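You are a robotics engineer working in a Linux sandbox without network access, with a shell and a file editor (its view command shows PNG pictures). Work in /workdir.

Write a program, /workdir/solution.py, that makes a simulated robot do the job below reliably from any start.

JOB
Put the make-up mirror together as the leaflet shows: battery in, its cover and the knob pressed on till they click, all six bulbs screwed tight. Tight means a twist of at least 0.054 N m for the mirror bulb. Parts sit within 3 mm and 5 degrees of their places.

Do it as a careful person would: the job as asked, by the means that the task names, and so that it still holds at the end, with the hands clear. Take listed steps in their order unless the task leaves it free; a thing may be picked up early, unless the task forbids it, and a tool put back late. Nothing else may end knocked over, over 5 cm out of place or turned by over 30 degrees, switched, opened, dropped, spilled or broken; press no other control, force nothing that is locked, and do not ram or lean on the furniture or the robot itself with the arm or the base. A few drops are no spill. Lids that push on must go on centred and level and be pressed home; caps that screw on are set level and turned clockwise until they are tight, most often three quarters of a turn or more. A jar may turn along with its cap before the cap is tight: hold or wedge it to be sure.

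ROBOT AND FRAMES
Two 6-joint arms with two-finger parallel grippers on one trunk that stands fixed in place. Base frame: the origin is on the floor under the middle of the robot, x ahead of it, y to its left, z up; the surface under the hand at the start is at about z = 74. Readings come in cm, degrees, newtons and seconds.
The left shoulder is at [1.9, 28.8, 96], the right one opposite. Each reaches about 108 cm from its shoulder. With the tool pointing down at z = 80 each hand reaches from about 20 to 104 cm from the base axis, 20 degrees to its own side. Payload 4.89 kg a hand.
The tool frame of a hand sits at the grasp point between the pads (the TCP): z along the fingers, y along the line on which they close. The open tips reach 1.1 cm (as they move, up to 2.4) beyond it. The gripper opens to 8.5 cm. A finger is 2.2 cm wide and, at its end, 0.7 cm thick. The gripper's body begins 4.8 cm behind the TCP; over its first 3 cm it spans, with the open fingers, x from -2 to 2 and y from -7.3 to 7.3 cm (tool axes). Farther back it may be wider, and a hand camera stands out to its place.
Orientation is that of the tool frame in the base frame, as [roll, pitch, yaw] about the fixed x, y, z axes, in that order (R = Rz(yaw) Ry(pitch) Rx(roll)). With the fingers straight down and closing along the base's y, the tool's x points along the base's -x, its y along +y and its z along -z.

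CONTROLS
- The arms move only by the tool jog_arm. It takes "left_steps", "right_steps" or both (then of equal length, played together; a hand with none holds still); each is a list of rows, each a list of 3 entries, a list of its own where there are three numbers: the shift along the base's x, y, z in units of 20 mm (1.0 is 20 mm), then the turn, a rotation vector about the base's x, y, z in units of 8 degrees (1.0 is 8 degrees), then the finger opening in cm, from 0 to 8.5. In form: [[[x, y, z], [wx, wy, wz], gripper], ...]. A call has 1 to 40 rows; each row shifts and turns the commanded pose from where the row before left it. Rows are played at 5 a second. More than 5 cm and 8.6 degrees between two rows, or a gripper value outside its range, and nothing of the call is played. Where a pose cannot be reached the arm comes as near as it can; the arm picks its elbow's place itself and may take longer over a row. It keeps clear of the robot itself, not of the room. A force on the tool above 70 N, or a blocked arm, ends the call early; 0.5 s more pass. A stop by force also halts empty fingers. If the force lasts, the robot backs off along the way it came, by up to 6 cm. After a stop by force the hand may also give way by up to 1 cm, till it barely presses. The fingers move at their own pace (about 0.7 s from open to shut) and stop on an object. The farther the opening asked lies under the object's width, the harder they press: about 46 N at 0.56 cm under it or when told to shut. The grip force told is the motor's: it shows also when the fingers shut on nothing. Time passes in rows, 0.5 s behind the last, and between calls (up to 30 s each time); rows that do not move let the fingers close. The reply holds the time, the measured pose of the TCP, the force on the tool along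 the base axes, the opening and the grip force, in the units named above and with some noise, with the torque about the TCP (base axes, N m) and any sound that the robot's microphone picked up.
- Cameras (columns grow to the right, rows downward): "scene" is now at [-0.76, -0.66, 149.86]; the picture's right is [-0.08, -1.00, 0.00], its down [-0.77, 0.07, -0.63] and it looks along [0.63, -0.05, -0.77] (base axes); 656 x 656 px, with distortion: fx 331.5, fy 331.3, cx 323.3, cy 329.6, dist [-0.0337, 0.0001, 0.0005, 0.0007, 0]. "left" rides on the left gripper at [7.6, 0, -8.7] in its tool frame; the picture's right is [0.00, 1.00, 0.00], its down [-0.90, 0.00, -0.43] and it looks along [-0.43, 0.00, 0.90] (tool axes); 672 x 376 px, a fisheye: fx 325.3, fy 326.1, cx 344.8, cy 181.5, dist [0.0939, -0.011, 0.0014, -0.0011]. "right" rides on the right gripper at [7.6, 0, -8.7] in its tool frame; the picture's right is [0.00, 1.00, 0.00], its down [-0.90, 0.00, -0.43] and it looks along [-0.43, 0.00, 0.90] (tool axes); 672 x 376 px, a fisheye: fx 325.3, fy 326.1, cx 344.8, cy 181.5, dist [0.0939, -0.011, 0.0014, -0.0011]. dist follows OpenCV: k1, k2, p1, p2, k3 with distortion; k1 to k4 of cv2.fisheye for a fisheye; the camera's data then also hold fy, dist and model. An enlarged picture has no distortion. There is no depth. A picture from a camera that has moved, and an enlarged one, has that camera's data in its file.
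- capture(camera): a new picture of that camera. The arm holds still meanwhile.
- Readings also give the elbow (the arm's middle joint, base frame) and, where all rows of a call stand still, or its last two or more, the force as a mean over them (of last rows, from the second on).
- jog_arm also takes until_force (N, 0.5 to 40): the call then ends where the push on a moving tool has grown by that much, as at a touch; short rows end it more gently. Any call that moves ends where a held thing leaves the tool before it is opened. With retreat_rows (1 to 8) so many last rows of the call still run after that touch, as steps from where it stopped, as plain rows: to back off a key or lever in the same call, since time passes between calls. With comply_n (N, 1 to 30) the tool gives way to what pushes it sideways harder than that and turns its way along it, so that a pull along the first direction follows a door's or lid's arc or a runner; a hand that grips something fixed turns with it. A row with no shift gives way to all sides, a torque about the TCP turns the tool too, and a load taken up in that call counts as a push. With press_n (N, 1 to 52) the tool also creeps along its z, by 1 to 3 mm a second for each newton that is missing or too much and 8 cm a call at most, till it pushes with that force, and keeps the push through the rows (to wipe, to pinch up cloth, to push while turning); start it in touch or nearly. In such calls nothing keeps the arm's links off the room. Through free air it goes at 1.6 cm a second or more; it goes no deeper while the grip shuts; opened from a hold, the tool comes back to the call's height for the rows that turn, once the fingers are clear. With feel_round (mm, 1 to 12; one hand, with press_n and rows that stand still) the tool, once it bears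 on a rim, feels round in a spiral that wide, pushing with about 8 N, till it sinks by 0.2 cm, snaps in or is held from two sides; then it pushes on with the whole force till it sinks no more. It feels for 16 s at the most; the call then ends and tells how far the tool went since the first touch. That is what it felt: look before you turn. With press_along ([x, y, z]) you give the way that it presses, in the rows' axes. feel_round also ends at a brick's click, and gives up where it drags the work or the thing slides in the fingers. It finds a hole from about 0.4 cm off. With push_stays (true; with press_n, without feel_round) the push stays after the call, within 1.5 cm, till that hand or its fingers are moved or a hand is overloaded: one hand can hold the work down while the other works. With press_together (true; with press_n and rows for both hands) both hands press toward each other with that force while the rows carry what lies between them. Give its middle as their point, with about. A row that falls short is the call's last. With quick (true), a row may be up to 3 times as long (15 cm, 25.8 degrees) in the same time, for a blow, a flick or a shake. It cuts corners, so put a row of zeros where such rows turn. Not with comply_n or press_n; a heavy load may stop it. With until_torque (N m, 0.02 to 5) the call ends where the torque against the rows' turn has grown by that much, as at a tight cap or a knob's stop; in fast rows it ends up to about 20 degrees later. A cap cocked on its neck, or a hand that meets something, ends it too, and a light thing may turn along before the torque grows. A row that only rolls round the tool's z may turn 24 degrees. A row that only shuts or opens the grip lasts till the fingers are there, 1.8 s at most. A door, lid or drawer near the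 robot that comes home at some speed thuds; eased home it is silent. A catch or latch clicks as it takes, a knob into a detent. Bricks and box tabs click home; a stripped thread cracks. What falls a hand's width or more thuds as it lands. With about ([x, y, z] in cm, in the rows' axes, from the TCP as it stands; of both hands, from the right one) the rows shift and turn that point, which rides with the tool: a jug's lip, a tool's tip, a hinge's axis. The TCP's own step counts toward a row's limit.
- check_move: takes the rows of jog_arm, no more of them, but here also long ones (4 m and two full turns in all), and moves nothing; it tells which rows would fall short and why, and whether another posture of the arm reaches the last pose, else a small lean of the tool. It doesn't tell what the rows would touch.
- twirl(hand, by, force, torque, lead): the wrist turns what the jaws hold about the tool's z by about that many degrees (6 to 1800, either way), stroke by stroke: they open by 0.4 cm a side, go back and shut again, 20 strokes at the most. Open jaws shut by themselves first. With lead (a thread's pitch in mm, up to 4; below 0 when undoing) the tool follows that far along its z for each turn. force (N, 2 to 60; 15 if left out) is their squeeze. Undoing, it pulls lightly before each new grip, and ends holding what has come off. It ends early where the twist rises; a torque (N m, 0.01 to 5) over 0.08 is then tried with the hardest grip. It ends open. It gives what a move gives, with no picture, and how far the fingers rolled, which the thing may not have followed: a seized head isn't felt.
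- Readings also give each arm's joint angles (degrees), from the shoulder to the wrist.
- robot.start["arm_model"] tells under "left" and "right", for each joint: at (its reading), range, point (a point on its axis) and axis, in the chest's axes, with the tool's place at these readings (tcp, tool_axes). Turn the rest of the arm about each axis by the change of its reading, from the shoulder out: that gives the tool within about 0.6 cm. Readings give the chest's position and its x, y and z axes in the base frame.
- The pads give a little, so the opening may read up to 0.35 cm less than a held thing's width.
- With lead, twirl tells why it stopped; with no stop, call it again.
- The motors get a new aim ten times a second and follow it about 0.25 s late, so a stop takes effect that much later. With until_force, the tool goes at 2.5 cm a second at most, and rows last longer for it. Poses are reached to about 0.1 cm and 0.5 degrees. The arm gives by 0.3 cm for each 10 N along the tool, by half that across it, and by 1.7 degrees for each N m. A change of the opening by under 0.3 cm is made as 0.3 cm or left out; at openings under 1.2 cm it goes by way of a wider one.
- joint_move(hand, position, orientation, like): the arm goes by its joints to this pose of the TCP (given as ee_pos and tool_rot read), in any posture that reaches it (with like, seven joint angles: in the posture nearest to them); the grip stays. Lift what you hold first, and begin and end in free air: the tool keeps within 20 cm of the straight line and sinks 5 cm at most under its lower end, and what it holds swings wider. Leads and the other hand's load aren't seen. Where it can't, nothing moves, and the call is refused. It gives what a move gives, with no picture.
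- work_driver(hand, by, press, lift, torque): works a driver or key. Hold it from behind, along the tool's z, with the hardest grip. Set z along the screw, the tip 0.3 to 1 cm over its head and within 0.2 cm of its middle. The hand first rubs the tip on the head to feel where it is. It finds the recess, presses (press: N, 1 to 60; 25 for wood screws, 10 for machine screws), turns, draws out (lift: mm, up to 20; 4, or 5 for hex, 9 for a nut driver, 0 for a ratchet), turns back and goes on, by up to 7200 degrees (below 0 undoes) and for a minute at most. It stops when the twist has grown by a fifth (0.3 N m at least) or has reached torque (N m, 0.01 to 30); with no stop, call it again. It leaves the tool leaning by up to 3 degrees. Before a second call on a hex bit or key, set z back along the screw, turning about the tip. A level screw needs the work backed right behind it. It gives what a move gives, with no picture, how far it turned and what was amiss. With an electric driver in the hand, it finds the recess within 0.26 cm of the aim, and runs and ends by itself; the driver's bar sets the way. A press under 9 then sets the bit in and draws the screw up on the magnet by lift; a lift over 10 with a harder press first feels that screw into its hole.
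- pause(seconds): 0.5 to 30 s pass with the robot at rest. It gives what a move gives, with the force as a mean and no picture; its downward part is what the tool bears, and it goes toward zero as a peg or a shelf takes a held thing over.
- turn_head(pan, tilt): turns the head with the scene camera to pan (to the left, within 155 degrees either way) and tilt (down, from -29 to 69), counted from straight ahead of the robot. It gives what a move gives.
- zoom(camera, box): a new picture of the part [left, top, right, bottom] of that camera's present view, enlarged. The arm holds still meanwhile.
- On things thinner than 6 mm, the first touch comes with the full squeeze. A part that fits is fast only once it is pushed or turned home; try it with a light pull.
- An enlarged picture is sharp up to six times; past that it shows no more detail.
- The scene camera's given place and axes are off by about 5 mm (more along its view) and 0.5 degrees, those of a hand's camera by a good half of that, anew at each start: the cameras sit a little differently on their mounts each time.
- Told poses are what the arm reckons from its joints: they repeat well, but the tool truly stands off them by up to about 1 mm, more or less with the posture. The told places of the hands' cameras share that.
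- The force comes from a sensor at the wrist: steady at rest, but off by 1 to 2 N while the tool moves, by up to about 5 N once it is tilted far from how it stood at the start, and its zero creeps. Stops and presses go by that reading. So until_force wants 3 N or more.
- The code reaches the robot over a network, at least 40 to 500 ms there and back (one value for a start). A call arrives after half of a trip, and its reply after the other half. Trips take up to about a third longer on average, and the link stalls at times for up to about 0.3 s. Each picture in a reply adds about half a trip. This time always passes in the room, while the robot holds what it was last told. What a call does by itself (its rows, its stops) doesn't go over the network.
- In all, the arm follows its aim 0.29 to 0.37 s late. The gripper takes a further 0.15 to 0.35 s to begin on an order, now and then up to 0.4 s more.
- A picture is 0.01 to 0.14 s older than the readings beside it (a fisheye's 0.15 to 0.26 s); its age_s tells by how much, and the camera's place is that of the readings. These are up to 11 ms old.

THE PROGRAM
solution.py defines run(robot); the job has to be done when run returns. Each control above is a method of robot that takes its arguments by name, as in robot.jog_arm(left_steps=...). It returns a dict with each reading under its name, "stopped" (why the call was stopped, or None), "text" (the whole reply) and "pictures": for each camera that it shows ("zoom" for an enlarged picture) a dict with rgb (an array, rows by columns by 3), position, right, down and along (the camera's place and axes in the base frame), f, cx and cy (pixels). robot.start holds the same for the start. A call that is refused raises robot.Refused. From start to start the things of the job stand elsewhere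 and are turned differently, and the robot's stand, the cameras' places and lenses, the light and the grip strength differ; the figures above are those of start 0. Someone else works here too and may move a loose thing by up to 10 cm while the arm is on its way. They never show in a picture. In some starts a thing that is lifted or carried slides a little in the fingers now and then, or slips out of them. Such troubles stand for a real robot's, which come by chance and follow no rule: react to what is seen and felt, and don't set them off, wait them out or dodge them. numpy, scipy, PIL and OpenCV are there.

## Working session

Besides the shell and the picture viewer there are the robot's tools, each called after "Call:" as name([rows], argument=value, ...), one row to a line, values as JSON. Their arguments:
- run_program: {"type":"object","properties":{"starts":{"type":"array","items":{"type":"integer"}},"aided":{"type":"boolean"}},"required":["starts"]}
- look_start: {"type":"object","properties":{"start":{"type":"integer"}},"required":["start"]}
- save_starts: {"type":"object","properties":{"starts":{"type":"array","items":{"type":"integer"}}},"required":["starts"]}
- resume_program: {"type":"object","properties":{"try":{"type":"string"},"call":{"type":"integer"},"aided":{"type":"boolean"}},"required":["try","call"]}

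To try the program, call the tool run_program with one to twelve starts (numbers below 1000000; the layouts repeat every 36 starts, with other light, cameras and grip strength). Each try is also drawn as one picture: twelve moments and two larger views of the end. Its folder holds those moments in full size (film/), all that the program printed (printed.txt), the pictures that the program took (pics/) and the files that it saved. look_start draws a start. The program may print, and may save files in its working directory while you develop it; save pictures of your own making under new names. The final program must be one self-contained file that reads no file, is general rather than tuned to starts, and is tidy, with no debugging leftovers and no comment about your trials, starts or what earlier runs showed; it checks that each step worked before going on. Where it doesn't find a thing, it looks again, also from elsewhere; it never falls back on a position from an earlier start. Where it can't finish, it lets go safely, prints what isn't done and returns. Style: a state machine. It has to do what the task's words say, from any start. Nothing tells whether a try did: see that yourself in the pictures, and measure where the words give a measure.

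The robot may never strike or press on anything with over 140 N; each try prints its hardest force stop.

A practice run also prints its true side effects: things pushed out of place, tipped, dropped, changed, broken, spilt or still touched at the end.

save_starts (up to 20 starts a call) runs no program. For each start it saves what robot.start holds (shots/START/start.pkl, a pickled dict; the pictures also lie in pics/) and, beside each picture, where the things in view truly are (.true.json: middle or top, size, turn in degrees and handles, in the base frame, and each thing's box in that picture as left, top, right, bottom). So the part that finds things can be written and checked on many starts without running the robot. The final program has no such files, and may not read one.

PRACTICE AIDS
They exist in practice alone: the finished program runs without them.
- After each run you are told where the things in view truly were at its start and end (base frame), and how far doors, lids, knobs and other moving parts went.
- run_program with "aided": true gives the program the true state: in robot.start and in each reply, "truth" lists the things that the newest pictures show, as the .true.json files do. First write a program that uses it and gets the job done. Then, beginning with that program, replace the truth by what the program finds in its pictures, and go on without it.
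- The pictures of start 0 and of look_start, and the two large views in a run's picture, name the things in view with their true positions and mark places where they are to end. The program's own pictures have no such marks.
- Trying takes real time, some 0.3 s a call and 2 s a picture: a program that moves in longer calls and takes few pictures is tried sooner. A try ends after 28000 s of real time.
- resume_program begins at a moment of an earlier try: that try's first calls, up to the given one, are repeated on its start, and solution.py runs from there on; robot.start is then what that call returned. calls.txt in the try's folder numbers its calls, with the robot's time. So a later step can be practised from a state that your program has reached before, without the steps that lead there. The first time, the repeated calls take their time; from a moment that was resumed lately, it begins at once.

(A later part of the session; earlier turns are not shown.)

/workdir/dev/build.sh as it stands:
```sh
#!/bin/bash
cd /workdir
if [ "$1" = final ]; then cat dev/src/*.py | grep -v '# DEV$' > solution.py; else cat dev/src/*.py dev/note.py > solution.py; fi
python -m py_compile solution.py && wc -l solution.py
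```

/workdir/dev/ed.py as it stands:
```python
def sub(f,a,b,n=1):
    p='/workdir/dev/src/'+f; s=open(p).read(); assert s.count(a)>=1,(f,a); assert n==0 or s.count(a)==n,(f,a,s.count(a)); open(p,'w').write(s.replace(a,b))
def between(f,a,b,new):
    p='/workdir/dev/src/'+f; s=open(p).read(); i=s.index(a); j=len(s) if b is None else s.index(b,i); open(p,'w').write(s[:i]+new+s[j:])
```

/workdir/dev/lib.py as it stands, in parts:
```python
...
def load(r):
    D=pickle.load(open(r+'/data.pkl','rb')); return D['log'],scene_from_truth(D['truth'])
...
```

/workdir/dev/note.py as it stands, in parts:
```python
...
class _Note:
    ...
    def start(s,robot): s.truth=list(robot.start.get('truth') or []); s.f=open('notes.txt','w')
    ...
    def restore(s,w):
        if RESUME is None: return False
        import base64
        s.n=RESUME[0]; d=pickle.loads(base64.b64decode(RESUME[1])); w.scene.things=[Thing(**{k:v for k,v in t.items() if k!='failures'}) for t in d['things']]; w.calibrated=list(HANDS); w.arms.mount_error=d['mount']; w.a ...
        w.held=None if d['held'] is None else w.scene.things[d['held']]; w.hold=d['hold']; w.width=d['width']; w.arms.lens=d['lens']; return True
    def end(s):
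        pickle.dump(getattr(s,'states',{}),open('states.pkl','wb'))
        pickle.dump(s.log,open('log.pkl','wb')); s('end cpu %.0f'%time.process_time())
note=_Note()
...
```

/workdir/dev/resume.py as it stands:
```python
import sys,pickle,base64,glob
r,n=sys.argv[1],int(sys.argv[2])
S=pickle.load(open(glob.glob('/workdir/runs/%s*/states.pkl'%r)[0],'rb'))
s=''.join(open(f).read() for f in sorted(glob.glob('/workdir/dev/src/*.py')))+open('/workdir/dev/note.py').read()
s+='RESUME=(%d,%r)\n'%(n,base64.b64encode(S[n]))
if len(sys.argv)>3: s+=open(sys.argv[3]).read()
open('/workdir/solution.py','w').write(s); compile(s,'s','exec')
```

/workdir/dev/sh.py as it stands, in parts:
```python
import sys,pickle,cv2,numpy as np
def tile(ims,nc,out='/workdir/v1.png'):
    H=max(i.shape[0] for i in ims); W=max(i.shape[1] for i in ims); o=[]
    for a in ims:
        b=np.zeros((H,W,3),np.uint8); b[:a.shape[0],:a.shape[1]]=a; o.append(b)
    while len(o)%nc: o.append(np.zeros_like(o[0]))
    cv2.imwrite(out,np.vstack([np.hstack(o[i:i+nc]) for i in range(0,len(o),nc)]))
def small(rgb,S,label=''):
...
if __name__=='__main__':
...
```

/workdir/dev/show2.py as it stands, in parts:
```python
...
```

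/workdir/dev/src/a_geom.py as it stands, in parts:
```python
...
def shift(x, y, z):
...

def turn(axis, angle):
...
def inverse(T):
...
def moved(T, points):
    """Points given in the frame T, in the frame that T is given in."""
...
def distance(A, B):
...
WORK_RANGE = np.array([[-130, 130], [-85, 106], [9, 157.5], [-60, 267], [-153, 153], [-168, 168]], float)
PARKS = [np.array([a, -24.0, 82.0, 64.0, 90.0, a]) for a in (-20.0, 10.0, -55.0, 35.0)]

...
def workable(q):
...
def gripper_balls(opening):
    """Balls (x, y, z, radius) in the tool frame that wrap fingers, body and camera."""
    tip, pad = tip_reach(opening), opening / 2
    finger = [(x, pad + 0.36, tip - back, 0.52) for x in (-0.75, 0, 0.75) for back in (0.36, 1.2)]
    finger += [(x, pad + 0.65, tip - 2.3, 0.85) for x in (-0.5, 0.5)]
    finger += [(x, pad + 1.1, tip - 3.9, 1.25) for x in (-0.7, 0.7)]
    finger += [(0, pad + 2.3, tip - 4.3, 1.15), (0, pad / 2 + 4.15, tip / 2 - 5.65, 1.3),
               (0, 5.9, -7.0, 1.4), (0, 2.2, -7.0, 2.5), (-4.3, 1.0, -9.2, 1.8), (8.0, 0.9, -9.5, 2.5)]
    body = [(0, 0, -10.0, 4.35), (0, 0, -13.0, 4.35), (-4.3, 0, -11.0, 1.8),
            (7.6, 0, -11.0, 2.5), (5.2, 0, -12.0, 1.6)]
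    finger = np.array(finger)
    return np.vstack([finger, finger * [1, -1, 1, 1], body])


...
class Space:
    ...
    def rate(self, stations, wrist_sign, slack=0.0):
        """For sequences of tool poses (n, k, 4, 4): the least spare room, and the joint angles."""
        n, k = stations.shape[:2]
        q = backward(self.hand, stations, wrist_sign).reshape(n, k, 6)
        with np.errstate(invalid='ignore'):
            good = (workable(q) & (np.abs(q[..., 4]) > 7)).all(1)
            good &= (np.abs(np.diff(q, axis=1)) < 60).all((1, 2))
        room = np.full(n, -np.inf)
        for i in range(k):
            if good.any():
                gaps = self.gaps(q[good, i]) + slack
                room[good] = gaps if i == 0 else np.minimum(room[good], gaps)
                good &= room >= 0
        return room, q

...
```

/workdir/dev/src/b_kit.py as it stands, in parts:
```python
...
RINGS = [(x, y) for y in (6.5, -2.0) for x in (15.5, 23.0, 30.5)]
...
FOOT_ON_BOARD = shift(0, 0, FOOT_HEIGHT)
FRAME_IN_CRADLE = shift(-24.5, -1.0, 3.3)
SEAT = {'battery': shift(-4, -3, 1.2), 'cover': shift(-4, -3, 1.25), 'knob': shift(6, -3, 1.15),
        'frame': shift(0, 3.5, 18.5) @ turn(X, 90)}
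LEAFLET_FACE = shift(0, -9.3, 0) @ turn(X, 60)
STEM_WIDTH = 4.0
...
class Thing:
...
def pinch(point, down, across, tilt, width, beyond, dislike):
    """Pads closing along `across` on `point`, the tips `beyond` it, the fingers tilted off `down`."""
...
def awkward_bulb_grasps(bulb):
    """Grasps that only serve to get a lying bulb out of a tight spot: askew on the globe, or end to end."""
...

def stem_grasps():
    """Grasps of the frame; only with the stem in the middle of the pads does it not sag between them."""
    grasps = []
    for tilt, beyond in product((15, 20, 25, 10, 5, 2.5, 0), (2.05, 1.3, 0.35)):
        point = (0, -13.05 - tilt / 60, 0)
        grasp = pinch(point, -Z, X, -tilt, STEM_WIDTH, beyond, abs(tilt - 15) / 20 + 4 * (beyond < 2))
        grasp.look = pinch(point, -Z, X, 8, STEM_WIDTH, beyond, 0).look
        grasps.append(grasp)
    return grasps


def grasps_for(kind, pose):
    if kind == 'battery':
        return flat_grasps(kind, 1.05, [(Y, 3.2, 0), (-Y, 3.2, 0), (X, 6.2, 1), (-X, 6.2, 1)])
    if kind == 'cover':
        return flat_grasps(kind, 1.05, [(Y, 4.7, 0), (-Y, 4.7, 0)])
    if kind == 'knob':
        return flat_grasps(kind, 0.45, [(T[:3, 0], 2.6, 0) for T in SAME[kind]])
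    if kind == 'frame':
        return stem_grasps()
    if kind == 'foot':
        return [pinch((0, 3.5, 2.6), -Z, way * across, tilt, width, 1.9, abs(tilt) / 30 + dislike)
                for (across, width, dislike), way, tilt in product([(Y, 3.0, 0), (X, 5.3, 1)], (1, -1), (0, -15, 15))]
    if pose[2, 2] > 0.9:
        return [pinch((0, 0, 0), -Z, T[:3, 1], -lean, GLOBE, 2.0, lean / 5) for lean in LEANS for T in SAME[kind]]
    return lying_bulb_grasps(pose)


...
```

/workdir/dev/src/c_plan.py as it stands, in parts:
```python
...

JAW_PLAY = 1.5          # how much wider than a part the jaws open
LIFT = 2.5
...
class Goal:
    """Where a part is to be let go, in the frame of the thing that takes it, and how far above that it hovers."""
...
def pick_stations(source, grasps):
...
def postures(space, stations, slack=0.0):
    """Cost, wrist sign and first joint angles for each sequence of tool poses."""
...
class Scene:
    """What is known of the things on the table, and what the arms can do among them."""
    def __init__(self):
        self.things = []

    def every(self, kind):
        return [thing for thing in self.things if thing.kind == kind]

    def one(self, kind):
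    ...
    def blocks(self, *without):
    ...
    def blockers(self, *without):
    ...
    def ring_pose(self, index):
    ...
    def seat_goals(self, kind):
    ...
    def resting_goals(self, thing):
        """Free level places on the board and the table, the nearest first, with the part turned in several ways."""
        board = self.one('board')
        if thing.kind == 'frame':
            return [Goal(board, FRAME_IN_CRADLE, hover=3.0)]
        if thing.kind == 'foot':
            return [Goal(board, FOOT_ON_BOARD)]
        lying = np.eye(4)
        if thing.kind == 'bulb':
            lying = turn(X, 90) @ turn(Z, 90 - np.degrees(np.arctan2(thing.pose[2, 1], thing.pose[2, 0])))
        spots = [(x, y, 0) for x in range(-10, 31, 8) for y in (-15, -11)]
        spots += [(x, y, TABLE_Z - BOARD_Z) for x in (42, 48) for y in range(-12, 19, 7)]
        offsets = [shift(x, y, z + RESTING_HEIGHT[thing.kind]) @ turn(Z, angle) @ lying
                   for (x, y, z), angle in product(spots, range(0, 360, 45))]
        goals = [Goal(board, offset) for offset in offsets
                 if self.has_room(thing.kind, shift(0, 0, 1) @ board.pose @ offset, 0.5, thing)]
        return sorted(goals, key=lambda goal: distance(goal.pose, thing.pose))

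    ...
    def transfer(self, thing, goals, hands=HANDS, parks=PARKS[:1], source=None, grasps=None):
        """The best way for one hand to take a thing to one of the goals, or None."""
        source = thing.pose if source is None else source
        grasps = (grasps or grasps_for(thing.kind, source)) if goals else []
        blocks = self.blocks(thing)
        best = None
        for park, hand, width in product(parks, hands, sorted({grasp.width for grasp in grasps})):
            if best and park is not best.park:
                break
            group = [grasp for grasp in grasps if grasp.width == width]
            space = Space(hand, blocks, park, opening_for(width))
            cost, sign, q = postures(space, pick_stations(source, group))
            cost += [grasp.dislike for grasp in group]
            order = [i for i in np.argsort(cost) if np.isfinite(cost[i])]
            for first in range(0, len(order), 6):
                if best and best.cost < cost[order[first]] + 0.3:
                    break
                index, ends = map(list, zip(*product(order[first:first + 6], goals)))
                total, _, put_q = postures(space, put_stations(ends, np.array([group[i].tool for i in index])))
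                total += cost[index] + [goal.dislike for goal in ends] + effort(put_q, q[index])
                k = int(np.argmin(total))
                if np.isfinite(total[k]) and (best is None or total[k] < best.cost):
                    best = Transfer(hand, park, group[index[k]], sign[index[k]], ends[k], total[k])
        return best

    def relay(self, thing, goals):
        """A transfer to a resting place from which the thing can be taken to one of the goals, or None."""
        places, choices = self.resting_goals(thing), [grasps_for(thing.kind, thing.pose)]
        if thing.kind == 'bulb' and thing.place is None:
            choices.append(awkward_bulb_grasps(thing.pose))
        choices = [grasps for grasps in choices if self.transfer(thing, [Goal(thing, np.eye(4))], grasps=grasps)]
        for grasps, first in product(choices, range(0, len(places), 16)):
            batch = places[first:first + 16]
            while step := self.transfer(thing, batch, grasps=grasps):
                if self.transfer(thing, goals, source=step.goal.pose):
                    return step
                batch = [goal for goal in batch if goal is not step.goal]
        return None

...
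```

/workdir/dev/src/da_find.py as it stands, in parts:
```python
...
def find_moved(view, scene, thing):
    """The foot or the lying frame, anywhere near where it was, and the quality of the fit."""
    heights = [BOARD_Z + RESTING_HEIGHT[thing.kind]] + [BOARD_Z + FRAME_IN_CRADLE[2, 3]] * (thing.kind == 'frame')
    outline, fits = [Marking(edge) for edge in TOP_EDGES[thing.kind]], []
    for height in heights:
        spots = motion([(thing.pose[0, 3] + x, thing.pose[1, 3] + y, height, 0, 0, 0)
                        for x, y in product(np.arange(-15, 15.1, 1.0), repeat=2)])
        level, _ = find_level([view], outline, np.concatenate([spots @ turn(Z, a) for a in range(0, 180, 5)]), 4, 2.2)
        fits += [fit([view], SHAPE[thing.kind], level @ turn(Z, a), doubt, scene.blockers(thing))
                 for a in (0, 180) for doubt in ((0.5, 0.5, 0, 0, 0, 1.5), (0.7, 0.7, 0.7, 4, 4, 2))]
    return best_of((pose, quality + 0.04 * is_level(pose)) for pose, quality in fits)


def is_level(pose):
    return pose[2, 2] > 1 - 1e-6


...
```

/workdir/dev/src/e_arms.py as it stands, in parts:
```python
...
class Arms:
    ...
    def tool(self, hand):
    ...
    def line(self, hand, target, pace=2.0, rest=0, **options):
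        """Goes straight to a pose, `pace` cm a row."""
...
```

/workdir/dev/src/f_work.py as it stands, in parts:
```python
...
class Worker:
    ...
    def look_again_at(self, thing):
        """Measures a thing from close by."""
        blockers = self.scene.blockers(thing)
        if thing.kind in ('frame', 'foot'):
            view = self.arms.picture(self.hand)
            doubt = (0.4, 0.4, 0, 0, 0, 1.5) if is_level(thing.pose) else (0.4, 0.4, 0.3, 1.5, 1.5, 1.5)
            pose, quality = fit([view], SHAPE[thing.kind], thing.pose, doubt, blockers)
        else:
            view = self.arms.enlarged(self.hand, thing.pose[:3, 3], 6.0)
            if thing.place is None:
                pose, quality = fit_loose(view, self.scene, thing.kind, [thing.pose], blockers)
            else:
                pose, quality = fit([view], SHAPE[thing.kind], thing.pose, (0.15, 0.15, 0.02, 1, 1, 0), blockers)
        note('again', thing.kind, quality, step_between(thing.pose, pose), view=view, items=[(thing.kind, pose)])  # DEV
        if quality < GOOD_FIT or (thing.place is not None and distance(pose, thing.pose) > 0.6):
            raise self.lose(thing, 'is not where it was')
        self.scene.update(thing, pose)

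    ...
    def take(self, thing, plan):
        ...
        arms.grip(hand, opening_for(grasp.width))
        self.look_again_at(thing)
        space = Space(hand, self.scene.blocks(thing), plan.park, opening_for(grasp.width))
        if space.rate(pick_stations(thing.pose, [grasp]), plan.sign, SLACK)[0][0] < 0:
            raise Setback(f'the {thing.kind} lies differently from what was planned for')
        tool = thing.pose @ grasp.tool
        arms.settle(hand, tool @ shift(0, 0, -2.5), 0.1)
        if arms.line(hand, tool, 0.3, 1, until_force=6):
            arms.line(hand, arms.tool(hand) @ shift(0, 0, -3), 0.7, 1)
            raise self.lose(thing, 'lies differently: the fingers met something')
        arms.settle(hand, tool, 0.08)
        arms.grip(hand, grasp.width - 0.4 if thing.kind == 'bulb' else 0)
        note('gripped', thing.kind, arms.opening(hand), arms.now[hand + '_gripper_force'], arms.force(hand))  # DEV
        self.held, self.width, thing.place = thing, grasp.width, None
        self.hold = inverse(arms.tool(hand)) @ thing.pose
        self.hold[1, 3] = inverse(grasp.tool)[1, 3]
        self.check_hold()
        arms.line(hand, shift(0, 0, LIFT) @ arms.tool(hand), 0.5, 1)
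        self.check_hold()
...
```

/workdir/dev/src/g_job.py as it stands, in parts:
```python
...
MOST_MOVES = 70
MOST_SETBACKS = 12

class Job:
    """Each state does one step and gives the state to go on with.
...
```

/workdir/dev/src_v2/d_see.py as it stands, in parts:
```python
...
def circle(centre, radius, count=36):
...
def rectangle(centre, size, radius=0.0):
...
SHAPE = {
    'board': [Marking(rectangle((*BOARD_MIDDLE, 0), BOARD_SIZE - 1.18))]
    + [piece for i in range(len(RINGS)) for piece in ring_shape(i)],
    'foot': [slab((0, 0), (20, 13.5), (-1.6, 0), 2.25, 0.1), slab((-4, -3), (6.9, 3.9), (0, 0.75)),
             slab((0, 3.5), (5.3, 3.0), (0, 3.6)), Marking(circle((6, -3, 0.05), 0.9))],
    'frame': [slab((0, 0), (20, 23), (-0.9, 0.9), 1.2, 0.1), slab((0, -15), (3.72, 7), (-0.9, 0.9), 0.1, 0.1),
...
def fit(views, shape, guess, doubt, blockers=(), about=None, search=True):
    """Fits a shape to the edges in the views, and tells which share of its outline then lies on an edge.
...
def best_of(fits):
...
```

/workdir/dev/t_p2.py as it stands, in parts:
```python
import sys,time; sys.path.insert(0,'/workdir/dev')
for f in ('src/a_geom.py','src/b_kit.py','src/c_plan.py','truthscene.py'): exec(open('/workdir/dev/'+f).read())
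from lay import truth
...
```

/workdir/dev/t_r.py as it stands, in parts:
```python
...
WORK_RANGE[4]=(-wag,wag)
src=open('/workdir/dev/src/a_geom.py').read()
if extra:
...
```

View /workdir/v1.png

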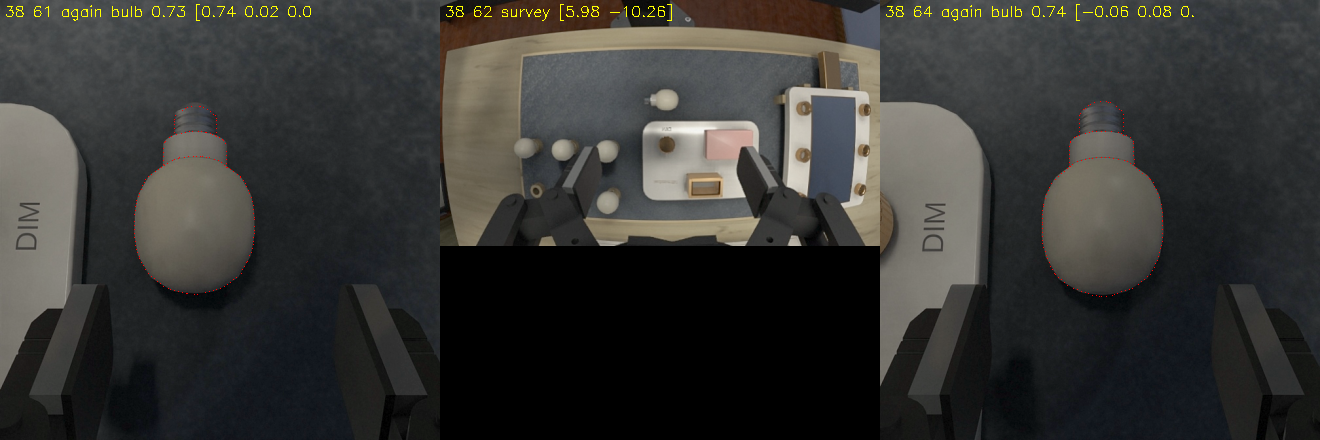

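```bash
cd /workdir && python - <<'E'
exec(open('dev/ed.py').read())
sub('a_geom.py','finger = [(x, pad + 0.36, tip - back, 0.52)','finger = [(x, pad + 0.56, tip - back, 0.52)')
sub('a_geom.py','finger += [(x, pad + 0.65, tip - 2.3, 0.85)','finger += [(x, pad + 0.8, tip - 2.3, 0.85)')
sub('c_plan.py','JAW_PLAY = 1.5 ','JAW_PLAY = 1.1 ')
sub('c_plan.py','for y in (-15, -11)]','for y in (-16, -13)]')
sub('c_plan.py','''        self.things = []

''','''        self.things = []
        self.snags = []     # points at which the fingers met something on their way to a part

''')
sub('c_plan.py','''        blocks = self.blocks(thing)
        best = None
''','''        blocks, best = self.blocks(thing), None
        wary = 0.15 * sum(np.linalg.norm(snag - source[:3, 3]) < 2.5 for snag in self.snags)
''')
sub('c_plan.py','postures(space, pick_stations(source, group))','postures(space, pick_stations(source, group), -wary)')
sub('f_work.py','''            arms.line(hand, arms.tool(hand) @ shift(0, 0, -3), 0.7, 1)
''','''            arms.line(hand, arms.tool(hand) @ shift(0, 0, -3), 0.7, 1)
            self.scene.snags.append(thing.pose[:3, 3])
''')
# the frame
between('b_kit.py','def stem_grasps():','def grasps_for(','''def stem_grasps(tilts=(15, 20, 25, 10, 5), depths=(2.05,)):
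    """Grasps of the frame; it is held best with the stem in the middle of the pads."""
    grasps = []
    for tilt, beyond in product(tilts, depths):
        point = (0, -13.05 - abs(tilt) / 60, 0)
        grasp = pinch(point, -Z, X, -tilt, STEM_WIDTH, beyond, abs(tilt - 15) / 20 + 2 * (2.05 - beyond))
        grasp.look = pinch(point, -Z, X, max(8, -tilt), STEM_WIDTH, beyond, 0).look
        grasps.append(grasp)
    return grasps


def makeshift_grasps(thing):
    """Grasps that only serve to bring a thing to where it can be taken properly."""
    if thing.kind == 'frame':
        return stem_grasps((10, 0, -10, -20, -30), (2.05, 1.3, 0.35))
    return awkward_bulb_grasps(thing.pose) if thing.kind == 'bulb' and thing.place is None else []


''')
sub('c_plan.py','''            return [Goal(board, FRAME_IN_CRADLE, hover=3.0)]
''','''            return [Goal(board, FRAME_IN_CRADLE, hover=3.0)] + [
                Goal(board, shift(x, y, POST_HEIGHT) @ FRAME_IN_CRADLE, dislike=0.2) for x, y in ON_POSTS]
''')
sub('b_kit.py','''FRAME_IN_CRADLE = shift(-24.5, -1.0, 3.3)
''','''FRAME_IN_CRADLE = shift(-24.5, -1.0, 3.3)
POST_HEIGHT = 0.8       # of the cradle's posts over its rails
ON_POSTS = [(5.3, -2.5), (0, -2.5)]     # shifts that bring the frame nearer, lying on those posts
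''')
between('c_plan.py','        places, choices = self.resting_goals(thing)','        for grasps, first in product(choices','''        places = [goal for goal in self.resting_goals(thing) if distance(goal.pose, thing.pose) > 1]
        choices = [grasps for grasps in (grasps_for(thing.kind, thing.pose), makeshift_grasps(thing))
                   if grasps and self.transfer(thing, [Goal(thing, np.eye(4), hover=LIFT)], grasps=grasps)]
''')
sub('f_work.py','''            doubt = (0.4, 0.4, 0, 0, 0, 1.5) if is_level(thing.pose) else (0.4, 0.4, 0.3, 1.5, 1.5, 1.5)
            pose, quality = fit([view], SHAPE[thing.kind], thing.pose, doubt, blockers)
''','''            pose, quality = fit_large(view, thing.kind, [thing.pose], blockers)
''')
sub('da_find.py','''        fits += [fit([view], SHAPE[thing.kind], level @ turn(Z, a), doubt, scene.blockers(thing))
                 for a in (0, 180) for doubt in ((0.5, 0.5, 0, 0, 0, 1.5), (0.7, 0.7, 0.7, 4, 4, 2))]
    return best_of((pose, quality + 0.04 * is_level(pose)) for pose, quality in fits)


def is_level(pose):
    return pose[2, 2] > 1 - 1e-6
''','''        guesses += [level, level @ turn(Z, 180)]
    return fit_large(view, thing.kind, guesses, scene.blockers(thing))


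def fit_large(view, kind, guesses, blockers):
    """Fits the foot or the lying frame; height and tilt stay as guessed unless the picture speaks against that."""
    kept, free = (best_of(fit([view], SHAPE[kind], guess, doubt, blockers) for guess in guesses)
                  for doubt in ((0.5, 0.5, 0, 0, 0, 1.5), (0.6, 0.6, 0.6, 3, 3, 2)))
    return free if free[1] > kept[1] + 0.04 else kept
''')
sub('da_find.py','outline, fits = [Marking','outline, guesses = [Marking')
E
grep -n "is_level" dev/src/*.py; cat > /tmp/t15.py <<'E'
exec(open('/workdir/dev/lib.py').read())
for fx,fy in ((90.2,13.1),(90.2,6),(93.7,9.5),(93.7,16.6),(86.7,9.5),(86.7,2.5),(83.1,-1.1),(90.2,20.1),(86.7,16.6),(83.1,13.1),(83.1,6)):
    sc=Scene(); board=shift(fx,fy,74.8)@turn(Z,-135); foot=board@FOOT_ON_BOARD
    sc.things+=[Thing('board',board),Thing('foot',foot),Thing('frame',board@FRAME_IN_CRADLE),Thing('leaflet',board@shift(-2,25,-.8))]+[Thing(k,foot@SEAT[k],'seat') for k in ('battery','cover','knob')]
    sc.things+=[Thing('bulb',sc.ring_pose(i),('ring',i)) for i in range(6)]
    fr=sc.one('frame'); t=time.time(); p=sc.transfer(fr,sc.seat_goals('frame'))
    d=lambda p: 'none' if not p else '%s cost %.2f dis %.2f tilt %.0f goal %s'%(p.hand,p.cost,p.grasp.dislike,np.degrees(np.arcsin(-p.grasp.tool[1,2])),p.goal.offset[:3,3])
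    s=d(p)
    if not p:
        r=sc.relay(fr,sc.seat_goals('frame')); s+=' relay '+d(r)
        if r: s+=' then '+d(sc.transfer(fr,sc.seat_goals('frame'),source=r.goal.pose))
    print(fx,fy,s,'%.1fs'%(time.time()-t))
E
python /tmp/t15.py
```

```text
90.2 13.1 none relay left cost 1.69 dis 1.25 tilt -10 goal [-19.2  -3.5   4.1] then left cost 2.63 dis 0.00 tilt 15 goal [ 0.   3.5 19.4] 0.1s
90.2 6 none relay left cost 1.72 dis 1.25 tilt -10 goal [-19.2  -3.5   4.1] then left cost 3.49 dis 0.25 tilt 10 goal [ 0.   3.5 20. ] 0.1s
93.7 9.5 none relay none 0.1s
93.7 16.6 none relay none 0.1s
86.7 9.5 left cost 3.93 dis 0.25 tilt 10 goal [ 0.   3.5 20. ] 0.0s
86.7 2.5 none relay left cost 1.38 dis 0.50 tilt 5 goal [-19.2  -3.5   4.1] then left cost 2.22 dis 0.25 tilt 20 goal [ 0.   3.5 18.8] 0.1s
83.1 -1.1 left cost 2.91 dis 0.00 tilt 15 goal [ 0.   3.5 19.4] 0.0s
90.2 20.1 none relay left cost 1.76 dis 1.25 tilt -10 goal [-19.2  -3.5   4.1] then left cost 2.53 dis 0.00 tilt 15 goal [ 0.   3.5 19.4] 0.1s
86.7 16.6 left cost 3.81 dis 0.25 tilt 10 goal [ 0.   3.5 20. ] 0.0s
83.1 13.1 left cost 2.42 dis 0.00 tilt 15 goal [ 0.   3.5 19.4] 0.0s
83.1 6 left cost 2.57 dis 0.00 tilt 15 goal [ 0.   3.5 19.4] 0.0s
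```

```bash
cd /workdir && python - <<'E'
exec(open('dev/ed.py').read())
sub('a_geom.py','''            good = (workable(q) & (np.abs(q[..., 4]) > 7)).all(1)
''','''            good = (workable(q) & (np.abs(q[..., 4]) > 7) & ((q[..., 2] > PLANNED_BEND) | (slack > 0))).all(1)
''')
sub('a_geom.py','''PARKS = [''','''PLANNED_BEND = 14.0     # the least that plans leave of the elbow's bend, since things may lie a little farther off
PARKS = [''')
sub('b_kit.py','''def stem_grasps(tilts=(15, 20, 25, 10, 5), depths=(2.05,)):''','''def stem_grasps(tilts, depths):''')
sub('b_kit.py','''        return stem_grasps()
''','''        return stem_grasps((15, 20, 25, 10, 5), (2.05,)) + stem_grasps((5, 2.5, 0), (0.35,))
''')
E
python /tmp/t15.py; sed -i 's/^MOST_SETBACKS = 12/MOST_SETBACKS = 20/' dev/src/g_job.py; dev/build.sh; cat dev/t_mc.py | head -40
```

```text
90.2 13.1 none relay left cost 1.62 dis 1.25 tilt -10 goal [-24.5  -3.5   4.1] then left cost 5.99 dis 4.02 tilt 2 goal [ 0.   3.5 18.8] 0.1s
90.2 6 none relay left cost 1.65 dis 1.25 tilt -10 goal [-24.5  -3.5   4.1] then left cost 6.09 dis 4.02 tilt 2 goal [ 0.   3.5 18.8] 0.1s
93.7 9.5 none relay left cost 2.28 dis 1.75 tilt -20 goal [-19.2  -3.5   4.1] then left cost 5.98 dis 4.02 tilt 2 goal [ 0.   3.5 18.8] 0.1s
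93.7 16.6 none relay left cost 2.34 dis 1.75 tilt -20 goal [-19.2  -3.5   4.1] then left cost 5.88 dis 4.02 tilt 2 goal [ 0.   3.5 18.8] 0.1s
86.7 9.5 left cost 5.66 dis 4.02 tilt 2 goal [ 0.   3.5 18.8] 0.0s
86.7 2.5 left cost 5.82 dis 4.02 tilt 2 goal [ 0.   3.5 18.8] 0.0s
83.1 -1.1 left cost 3.48 dis 0.25 tilt 10 goal [ 0.   3.5 20. ] 0.0s
90.2 20.1 none relay left cost 1.68 dis 1.25 tilt -10 goal [-24.5  -3.5   4.1] then left cost 6.03 dis 4.02 tilt 2 goal [ 0.   3.5 18.8] 0.1s
86.7 16.6 left cost 3.81 dis 0.25 tilt 10 goal [ 0.   3.5 20. ] 0.0s
83.1 13.1 left cost 2.42 dis 0.00 tilt 15 goal [ 0.   3.5 19.4] 0.0s
83.1 6 left cost 2.57 dis 0.00 tilt 15 goal [ 0.   3.5 19.4] 0.0s
2203 solution.py
exec(open('/workdir/dev/lib.py').read())
S=pickle.load(open('/workdir/dev/layouts.pkl','rb')); rng=np.random.default_rng(int(sys.argv[1]))
if len(sys.argv)>3: JAW_PLAY=float(sys.argv[3])
pts=np.array([(inverse(v[0][1])@p)[:2,3] for v in S.values() for k,p,_ in v if k=='bulb'])
for r,n in (('018_start5',200),('018_start19',230)):
    sc,d=state(r,n)
    for b in sc.every('bulb'):
        if not b.place and sys.argv[1]=='0':
            g=sc.ring_goals(sc.free_rings(b)); p=sc.transfer(b,g) or sc.relay(b,g); print(r,p and (p.hand,p.grasp.width,p.goal.place))
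cnt={}
t0=time.time()
while time.time()-t0<float(sys.argv[2]):
    v=S[list(S)[rng.integers(len(S))]]; sc=Scene(); sc.things=[Thing(*t) for t in v[:4]]; B=sc.things[0].pose
    xy=pts[rng.integers(len(pts))]+rng.normal(0,2,2)
    T=shift(*xy,ground_under(np.r_[xy,0])+1.7)@turn(Z,rng.uniform(0,360))@turn(X,90 if rng.random()<.85 else 70)
    if not sc.has_room('bulb',B@T,-0.3): continue
    b=Thing('bulb',B@T); sc.things.append(b); g=sc.ring_goals(sc.free_rings(b))
    p=sc.transfer(b,g); k='direct'
    if not p: p=sc.relay(b,g); k='none' if not p else 'relay%.0f'%p.grasp.width
    cnt[k]=cnt.get(k,0)+1
    if k=='none': print(B[:2,3].round(),round(yaw_of(B)),xy.round(1),T[:3,2].round(1),flush=True)
print(cnt)
```

```bash
cd /workdir && python - <<'E'
exec(open('dev/ed.py').read())
sub('c_plan.py','''            return [Goal(board, FRAME_IN_CRADLE, hover=3.0)] + [
                Goal(board, shift(x, y, POST_HEIGHT) @ FRAME_IN_CRADLE, dislike=0.2) for x, y in ON_POSTS]
''','''            return [Goal(board, FRAME_IN_CRADLE, hover=3.0), Goal(board, FRAME_ON_CRADLE, dislike=0.2)]
''')
sub('b_kit.py','''POST_HEIGHT = 0.8       # of the cradle's posts over its rails
ON_POSTS = [(5.3, -2.5), (0, -2.5)]     # shifts that bring the frame nearer, lying on those posts
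''','''FRAME_ON_CRADLE = shift(-19.2, -3.5, 4.1)       # nearer to the foot, lying on the cradle's posts
''')
E
python /tmp/t15.py | head -4; nproc; for s in 1 2 3; do python dev/t_mc.py $s 100 > /tmp/mc$s.txt & done; wait; cat /tmp/mc?.txt; python dev/resume.py 020_start15 283
```

```text
90.2 13.1 none relay left cost 1.69 dis 1.25 tilt -10 goal [-19.2  -3.5   4.1] then left cost 2.63 dis 0.00 tilt 15 goal [ 0.   3.5 19.4] 0.1s
90.2 6 none relay left cost 1.72 dis 1.25 tilt -10 goal [-19.2  -3.5   4.1] then left cost 3.49 dis 0.25 tilt 10 goal [ 0.   3.5 20. ] 0.1s
93.7 9.5 none relay left cost 2.28 dis 1.75 tilt -20 goal [-19.2  -3.5   4.1] then left cost 5.98 dis 4.02 tilt 2 goal [ 0.   3.5 18.8] 0.1s
93.7 16.6 none relay left cost 2.34 dis 1.75 tilt -20 goal [-19.2  -3.5   4.1] then left cost 5.88 dis 4.02 tilt 2 goal [ 0.   3.5 18.8] 0.1s
2
[83.  6.] -135 [-12.6  13.8] [-0.8  0.6  0. ]
[83.  6.] -135 [-9.7  8.5] [-0.5 -0.8  0.3]
{'direct': 129, 'relay3': 11, 'relay6': 5, 'none': 2}
[80.  2.] -135 [-9.3  8.6] [-0.9 -0.3  0. ]
{'direct': 139, 'relay3': 11, 'none': 1, 'relay6': 2}
{'direct': 118, 'relay3': 19, 'relay6': 1}
```

```bash
cd /workdir && cat > /tmp/exp.py <<'E'

def run(robot):
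    note.start(robot); job = Job(robot); note.worker = job.worker; note.restore(job.worker)
    job.screw_bulbs = lambda: None
    try: job.run()
    finally: note.end()
E
python dev/resume.py 020_start15 283 /tmp/exp.py
```

```text
(no output)
```

Call:
resume_program(try="020_start15", call=283, aided=true)

```text
start 15: the program ran to its end; ended at 709 s after 42 calls; force stops 0; side effects: none; picture: runs/022_start15/film.png
truly, at the start (base frame, cm): mirror battery middle [79.8, 27.0, 75.8], turned 54.0 degrees; mirror frame middle [104.3, 33.6, 78.7], turned -135.0 degrees; battery cover middle [73.3, -22.9, 75.2], turned -33.0 degrees; dimmer knob middle [84.4, 21.3, 75.6], turned 85.0 degrees; mirror bulb middle [85.3, 31.6, 76.5], turned 65.0 degrees; mirror bulb middle [52.7, -9.5, 75.5], turned -14.0 degrees; mirror bulb middle [61.6, -23.0, 75.7], turned -129.0 degrees; mirror bulb middle [88.5, -6.9, 75.7], turned -115.0 degrees; mirror bulb middle [72.4, -9.2, 76.5], turned -153.0 degrees; mirror bulb middle [63.2, -11.9, 75.7], turned 130.0 degrees; mirror parts board middle [88.0, 16.6, 76.0], turned -135.0 degrees; mirror foot middle [90.2, 13.1, 77.4], turned -135.0 degrees
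truly, at the end (base frame, cm): mirror frame middle [92.3, 11.0, 91.4], turned -135.0 degrees; battery cover middle [90.9, 18.0, 77.7], turned 45.0 degrees; dimmer knob middle [83.8, 10.9, 77.5], turned 70.0 degrees; mirror bulb middle [77.8, 3.5, 77.8], turned 25.0 degrees; mirror bulb middle [72.6, -1.7, 77.8], turned 34.0 degrees; mirror bulb middle [67.1, -7.1, 77.8], turned 117.0 degrees; mirror bulb middle [83.8, -2.5, 77.8], turned 172.0 degrees; mirror bulb middle [73.3, -13.1, 77.8], turned 122.0 degrees; mirror bulb middle [78.6, -7.8, 77.8], turned -139.0 degrees
Not done: bulb 1, bulb 2, bulb 3, bulb 4, bulb 5, bulb 6
```

```bash
cd /workdir; cut -c1-220 runs/022_start15/notes.txt; python dev/show2.py 660 2 022_start15:3,4,5,6
```

```text
618 c286 find again foot 0.89 |foo err [0.13 0.09 -0.00] tilt 0/0 #0
618 c286 take frame left 1.72 1.25 1.00 -20.00 None
627 c290 again frame 0.85 [-0.10 -0.00 0.00 0.00 0.00 0.08] |fra err [0.08 -0.12 -0.00] tilt 0/0 #1
634 c293 gripped frame 3.96 42.40 [0.20 0.20 0.50]
636 c295 held frame 0.81 0.81 [-0.08 0.02 0.00 0.03 -0.01 0.09] [-0.07 0.02 -0.01 0.02 0.08 0.10] |fra err [0.06 -0.10 -0.03] tilt 0/0 |fra err [0.06 -0.10 -0.02] tilt 0/0 #2
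640 c297 held frame 0.82 0.83 [0.00 0.04 -0.04 -0.01 0.12 0.08] [0.01 0.05 -0.05 0.00 0.08 0.12] |fra err [-0.02 -0.10 -0.07] tilt 0/0 |fra err [-0.02 -0.11 -0.06] tilt 0/0 #3
645 c301 above [0.80 0.10 -3.10] |fra err [-0.04 -0.10 0.00] tilt 0/0
649 c302 lowered -0.02 [0.70 0.50 -1.00] [] |fra err [0.02 -0.09 0.02] tilt 0/0
653 c304 let go [0.80 0.30 -0.20] [] |fra err [-0.10 -0.01 -0.00] tilt 3/0
653 c304 take frame left 3.33 0.25 1.00 -20.00 seat
656 c307 again frame 0.82 [0.12 -0.07 -0.16 -1.54 2.72 -0.06] |fra err [0.05 -0.06 -0.11] tilt 3/3 #4
663 c310 gripped frame 3.96 42.10 [0.50 -0.40 2.90]
667 c312 held frame 0.79 0.82 [-0.07 -0.04 -0.02 -0.00 0.01 -0.16] [-0.04 0.02 -0.10 0.02 0.17 -0.01] |fra err [-0.03 0.02 -0.02] tilt 3/3 |fra err [-0.03 -0.04 0.05] tilt 3/3 #5
681 c315 held frame 0.80 0.81 [-0.07 0.02 -0.01 -0.00 0.04 0.12] [-0.06 0.02 -0.02 -0.00 0.01 0.12] |fra err [0.01 -0.18 0.05] tilt 90/90 |fra err [0.01 -0.18 0.06] tilt 90/90 #6
684 c317 above [0.20 1.30 -3.70] |fra err [-0.09 -0.17 0.07] tilt 89/89
687 c318 lowered 1.68 [0.30 1.00 -3.80] [] |fra err [-0.08 -0.19 0.08] tilt 89/89
693 c319 stopped stopped in row 2 (left hand): it sank and bears again, or is held from two sides; the commanded pose is now the measured one []
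693 c319 felt -1.45 [-0.06 -0.16 -1.45 -0.03 -0.50 0.06] [-0.20 1.10 -0.10] [] |fra err [-0.07 -0.11 0.04] tilt 90/90
699 c322 let go [0.70 0.90 -0.50] [] |fra err [0.03 -0.12 -0.00] tilt 90/89
699 c323 placed frame 0.81 0.01 [-0.07 -0.05 0.01 0.32 -0.28 0.16] |fra err [-0.02 -0.15 0.01] tilt 90/89 #7
708 c325 end cpu 5
```

View /workdir/v1.png

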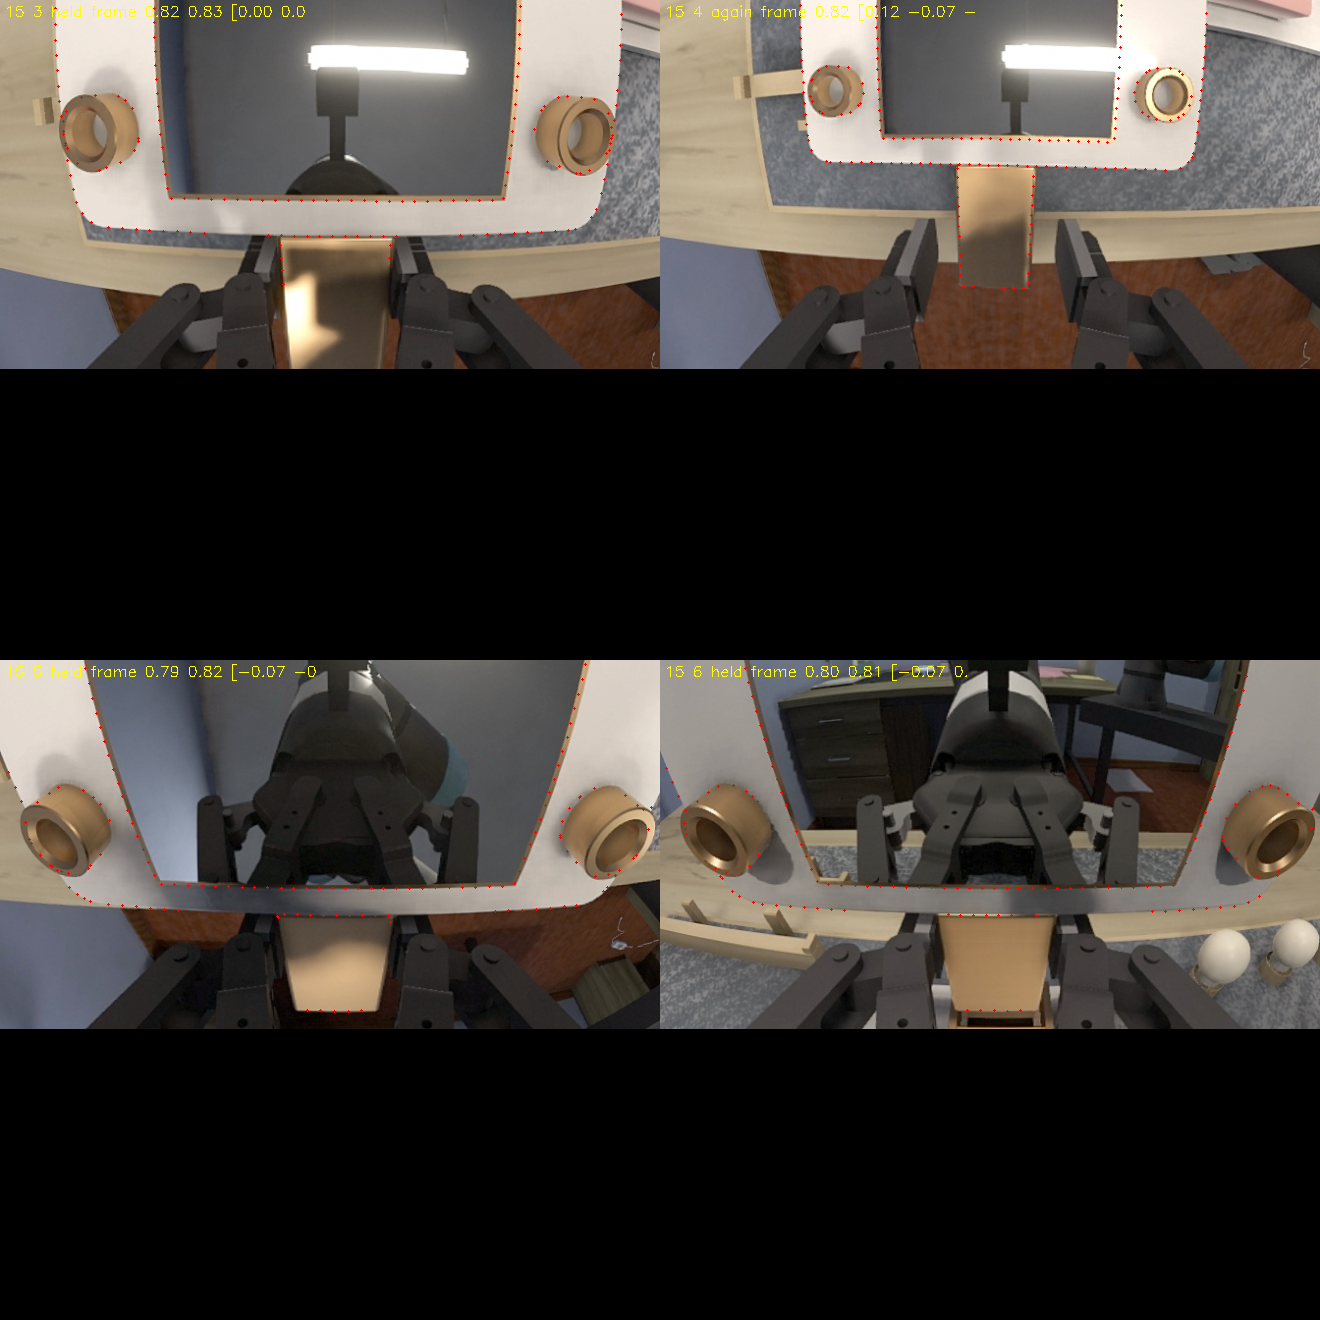

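```bash
cd /workdir && cat > /tmp/t.py <<'E'
exec(open('/workdir/dev/lib.py').read())
S=pickle.load(open('/workdir/dev/layouts.pkl','rb'))
im=np.full((700,1300,3),255,np.uint8); P=lambda x,y:(int(550+x*10),int(400-y*10))
cv2.rectangle(im,P(-37,-20),P(35,12),(0,0,0)); cv2.rectangle(im,P(-10,-6.75),P(10,6.75),(0,0,0)); cv2.rectangle(im,P(-34.5,-12.5),P(-14.5,10.5),(0,0,0))
for r in RINGS: cv2.circle(im,P(*r),13,(0,0,0))
col={'bulb':(0,0,255),'knob':(0,160,0),'battery':(255,0,0),'cover':(200,0,200)}
for s,v in S.items():
    B=inverse(v[0][1])
    for k,p,_ in v:
        T=B@p
        if k in col:
            cv2.circle(im,P(*T[:2,3]),5,col[k],-1)
            if k=='bulb': cv2.line(im,P(*T[:2,3]),P(*(T[:2,3]-2.5*T[:2,2])),col[k])
            cv2.putText(im,str(s),P(T[0,3]+.5,T[1,3]),0,.35,(0,0,0))
        if k=='leaflet': cv2.line(im,P(*moved(T,(-21,-9.3,0))[:2]),P(*moved(T,(21,-9.3,0))[:2]),(150,150,150))
cv2.imwrite('/workdir/v1.png',im)
E
python /tmp/t.py
```

```text
(no output)
```

View /workdir/v1.png

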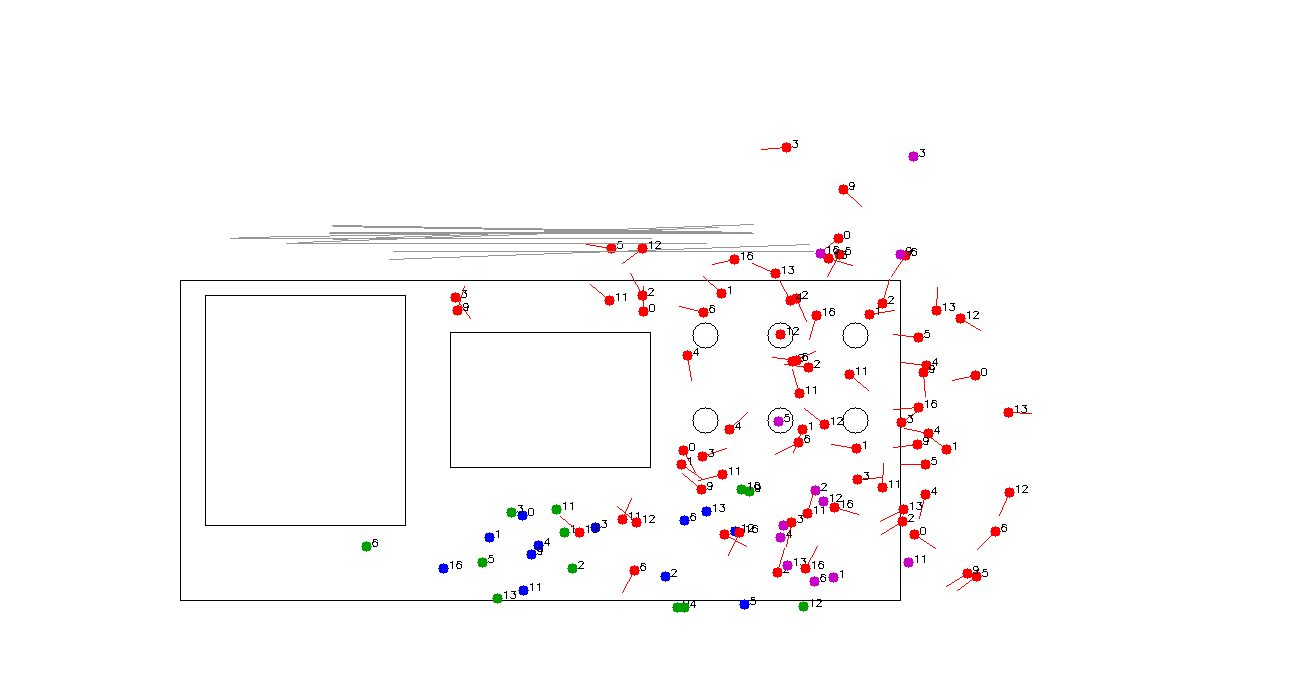

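```bash
cd /workdir && dev/build.sh && rm -rf dev/src_v3 && cp -r dev/src dev/src_v3
```

```text
2201 solution.py
```

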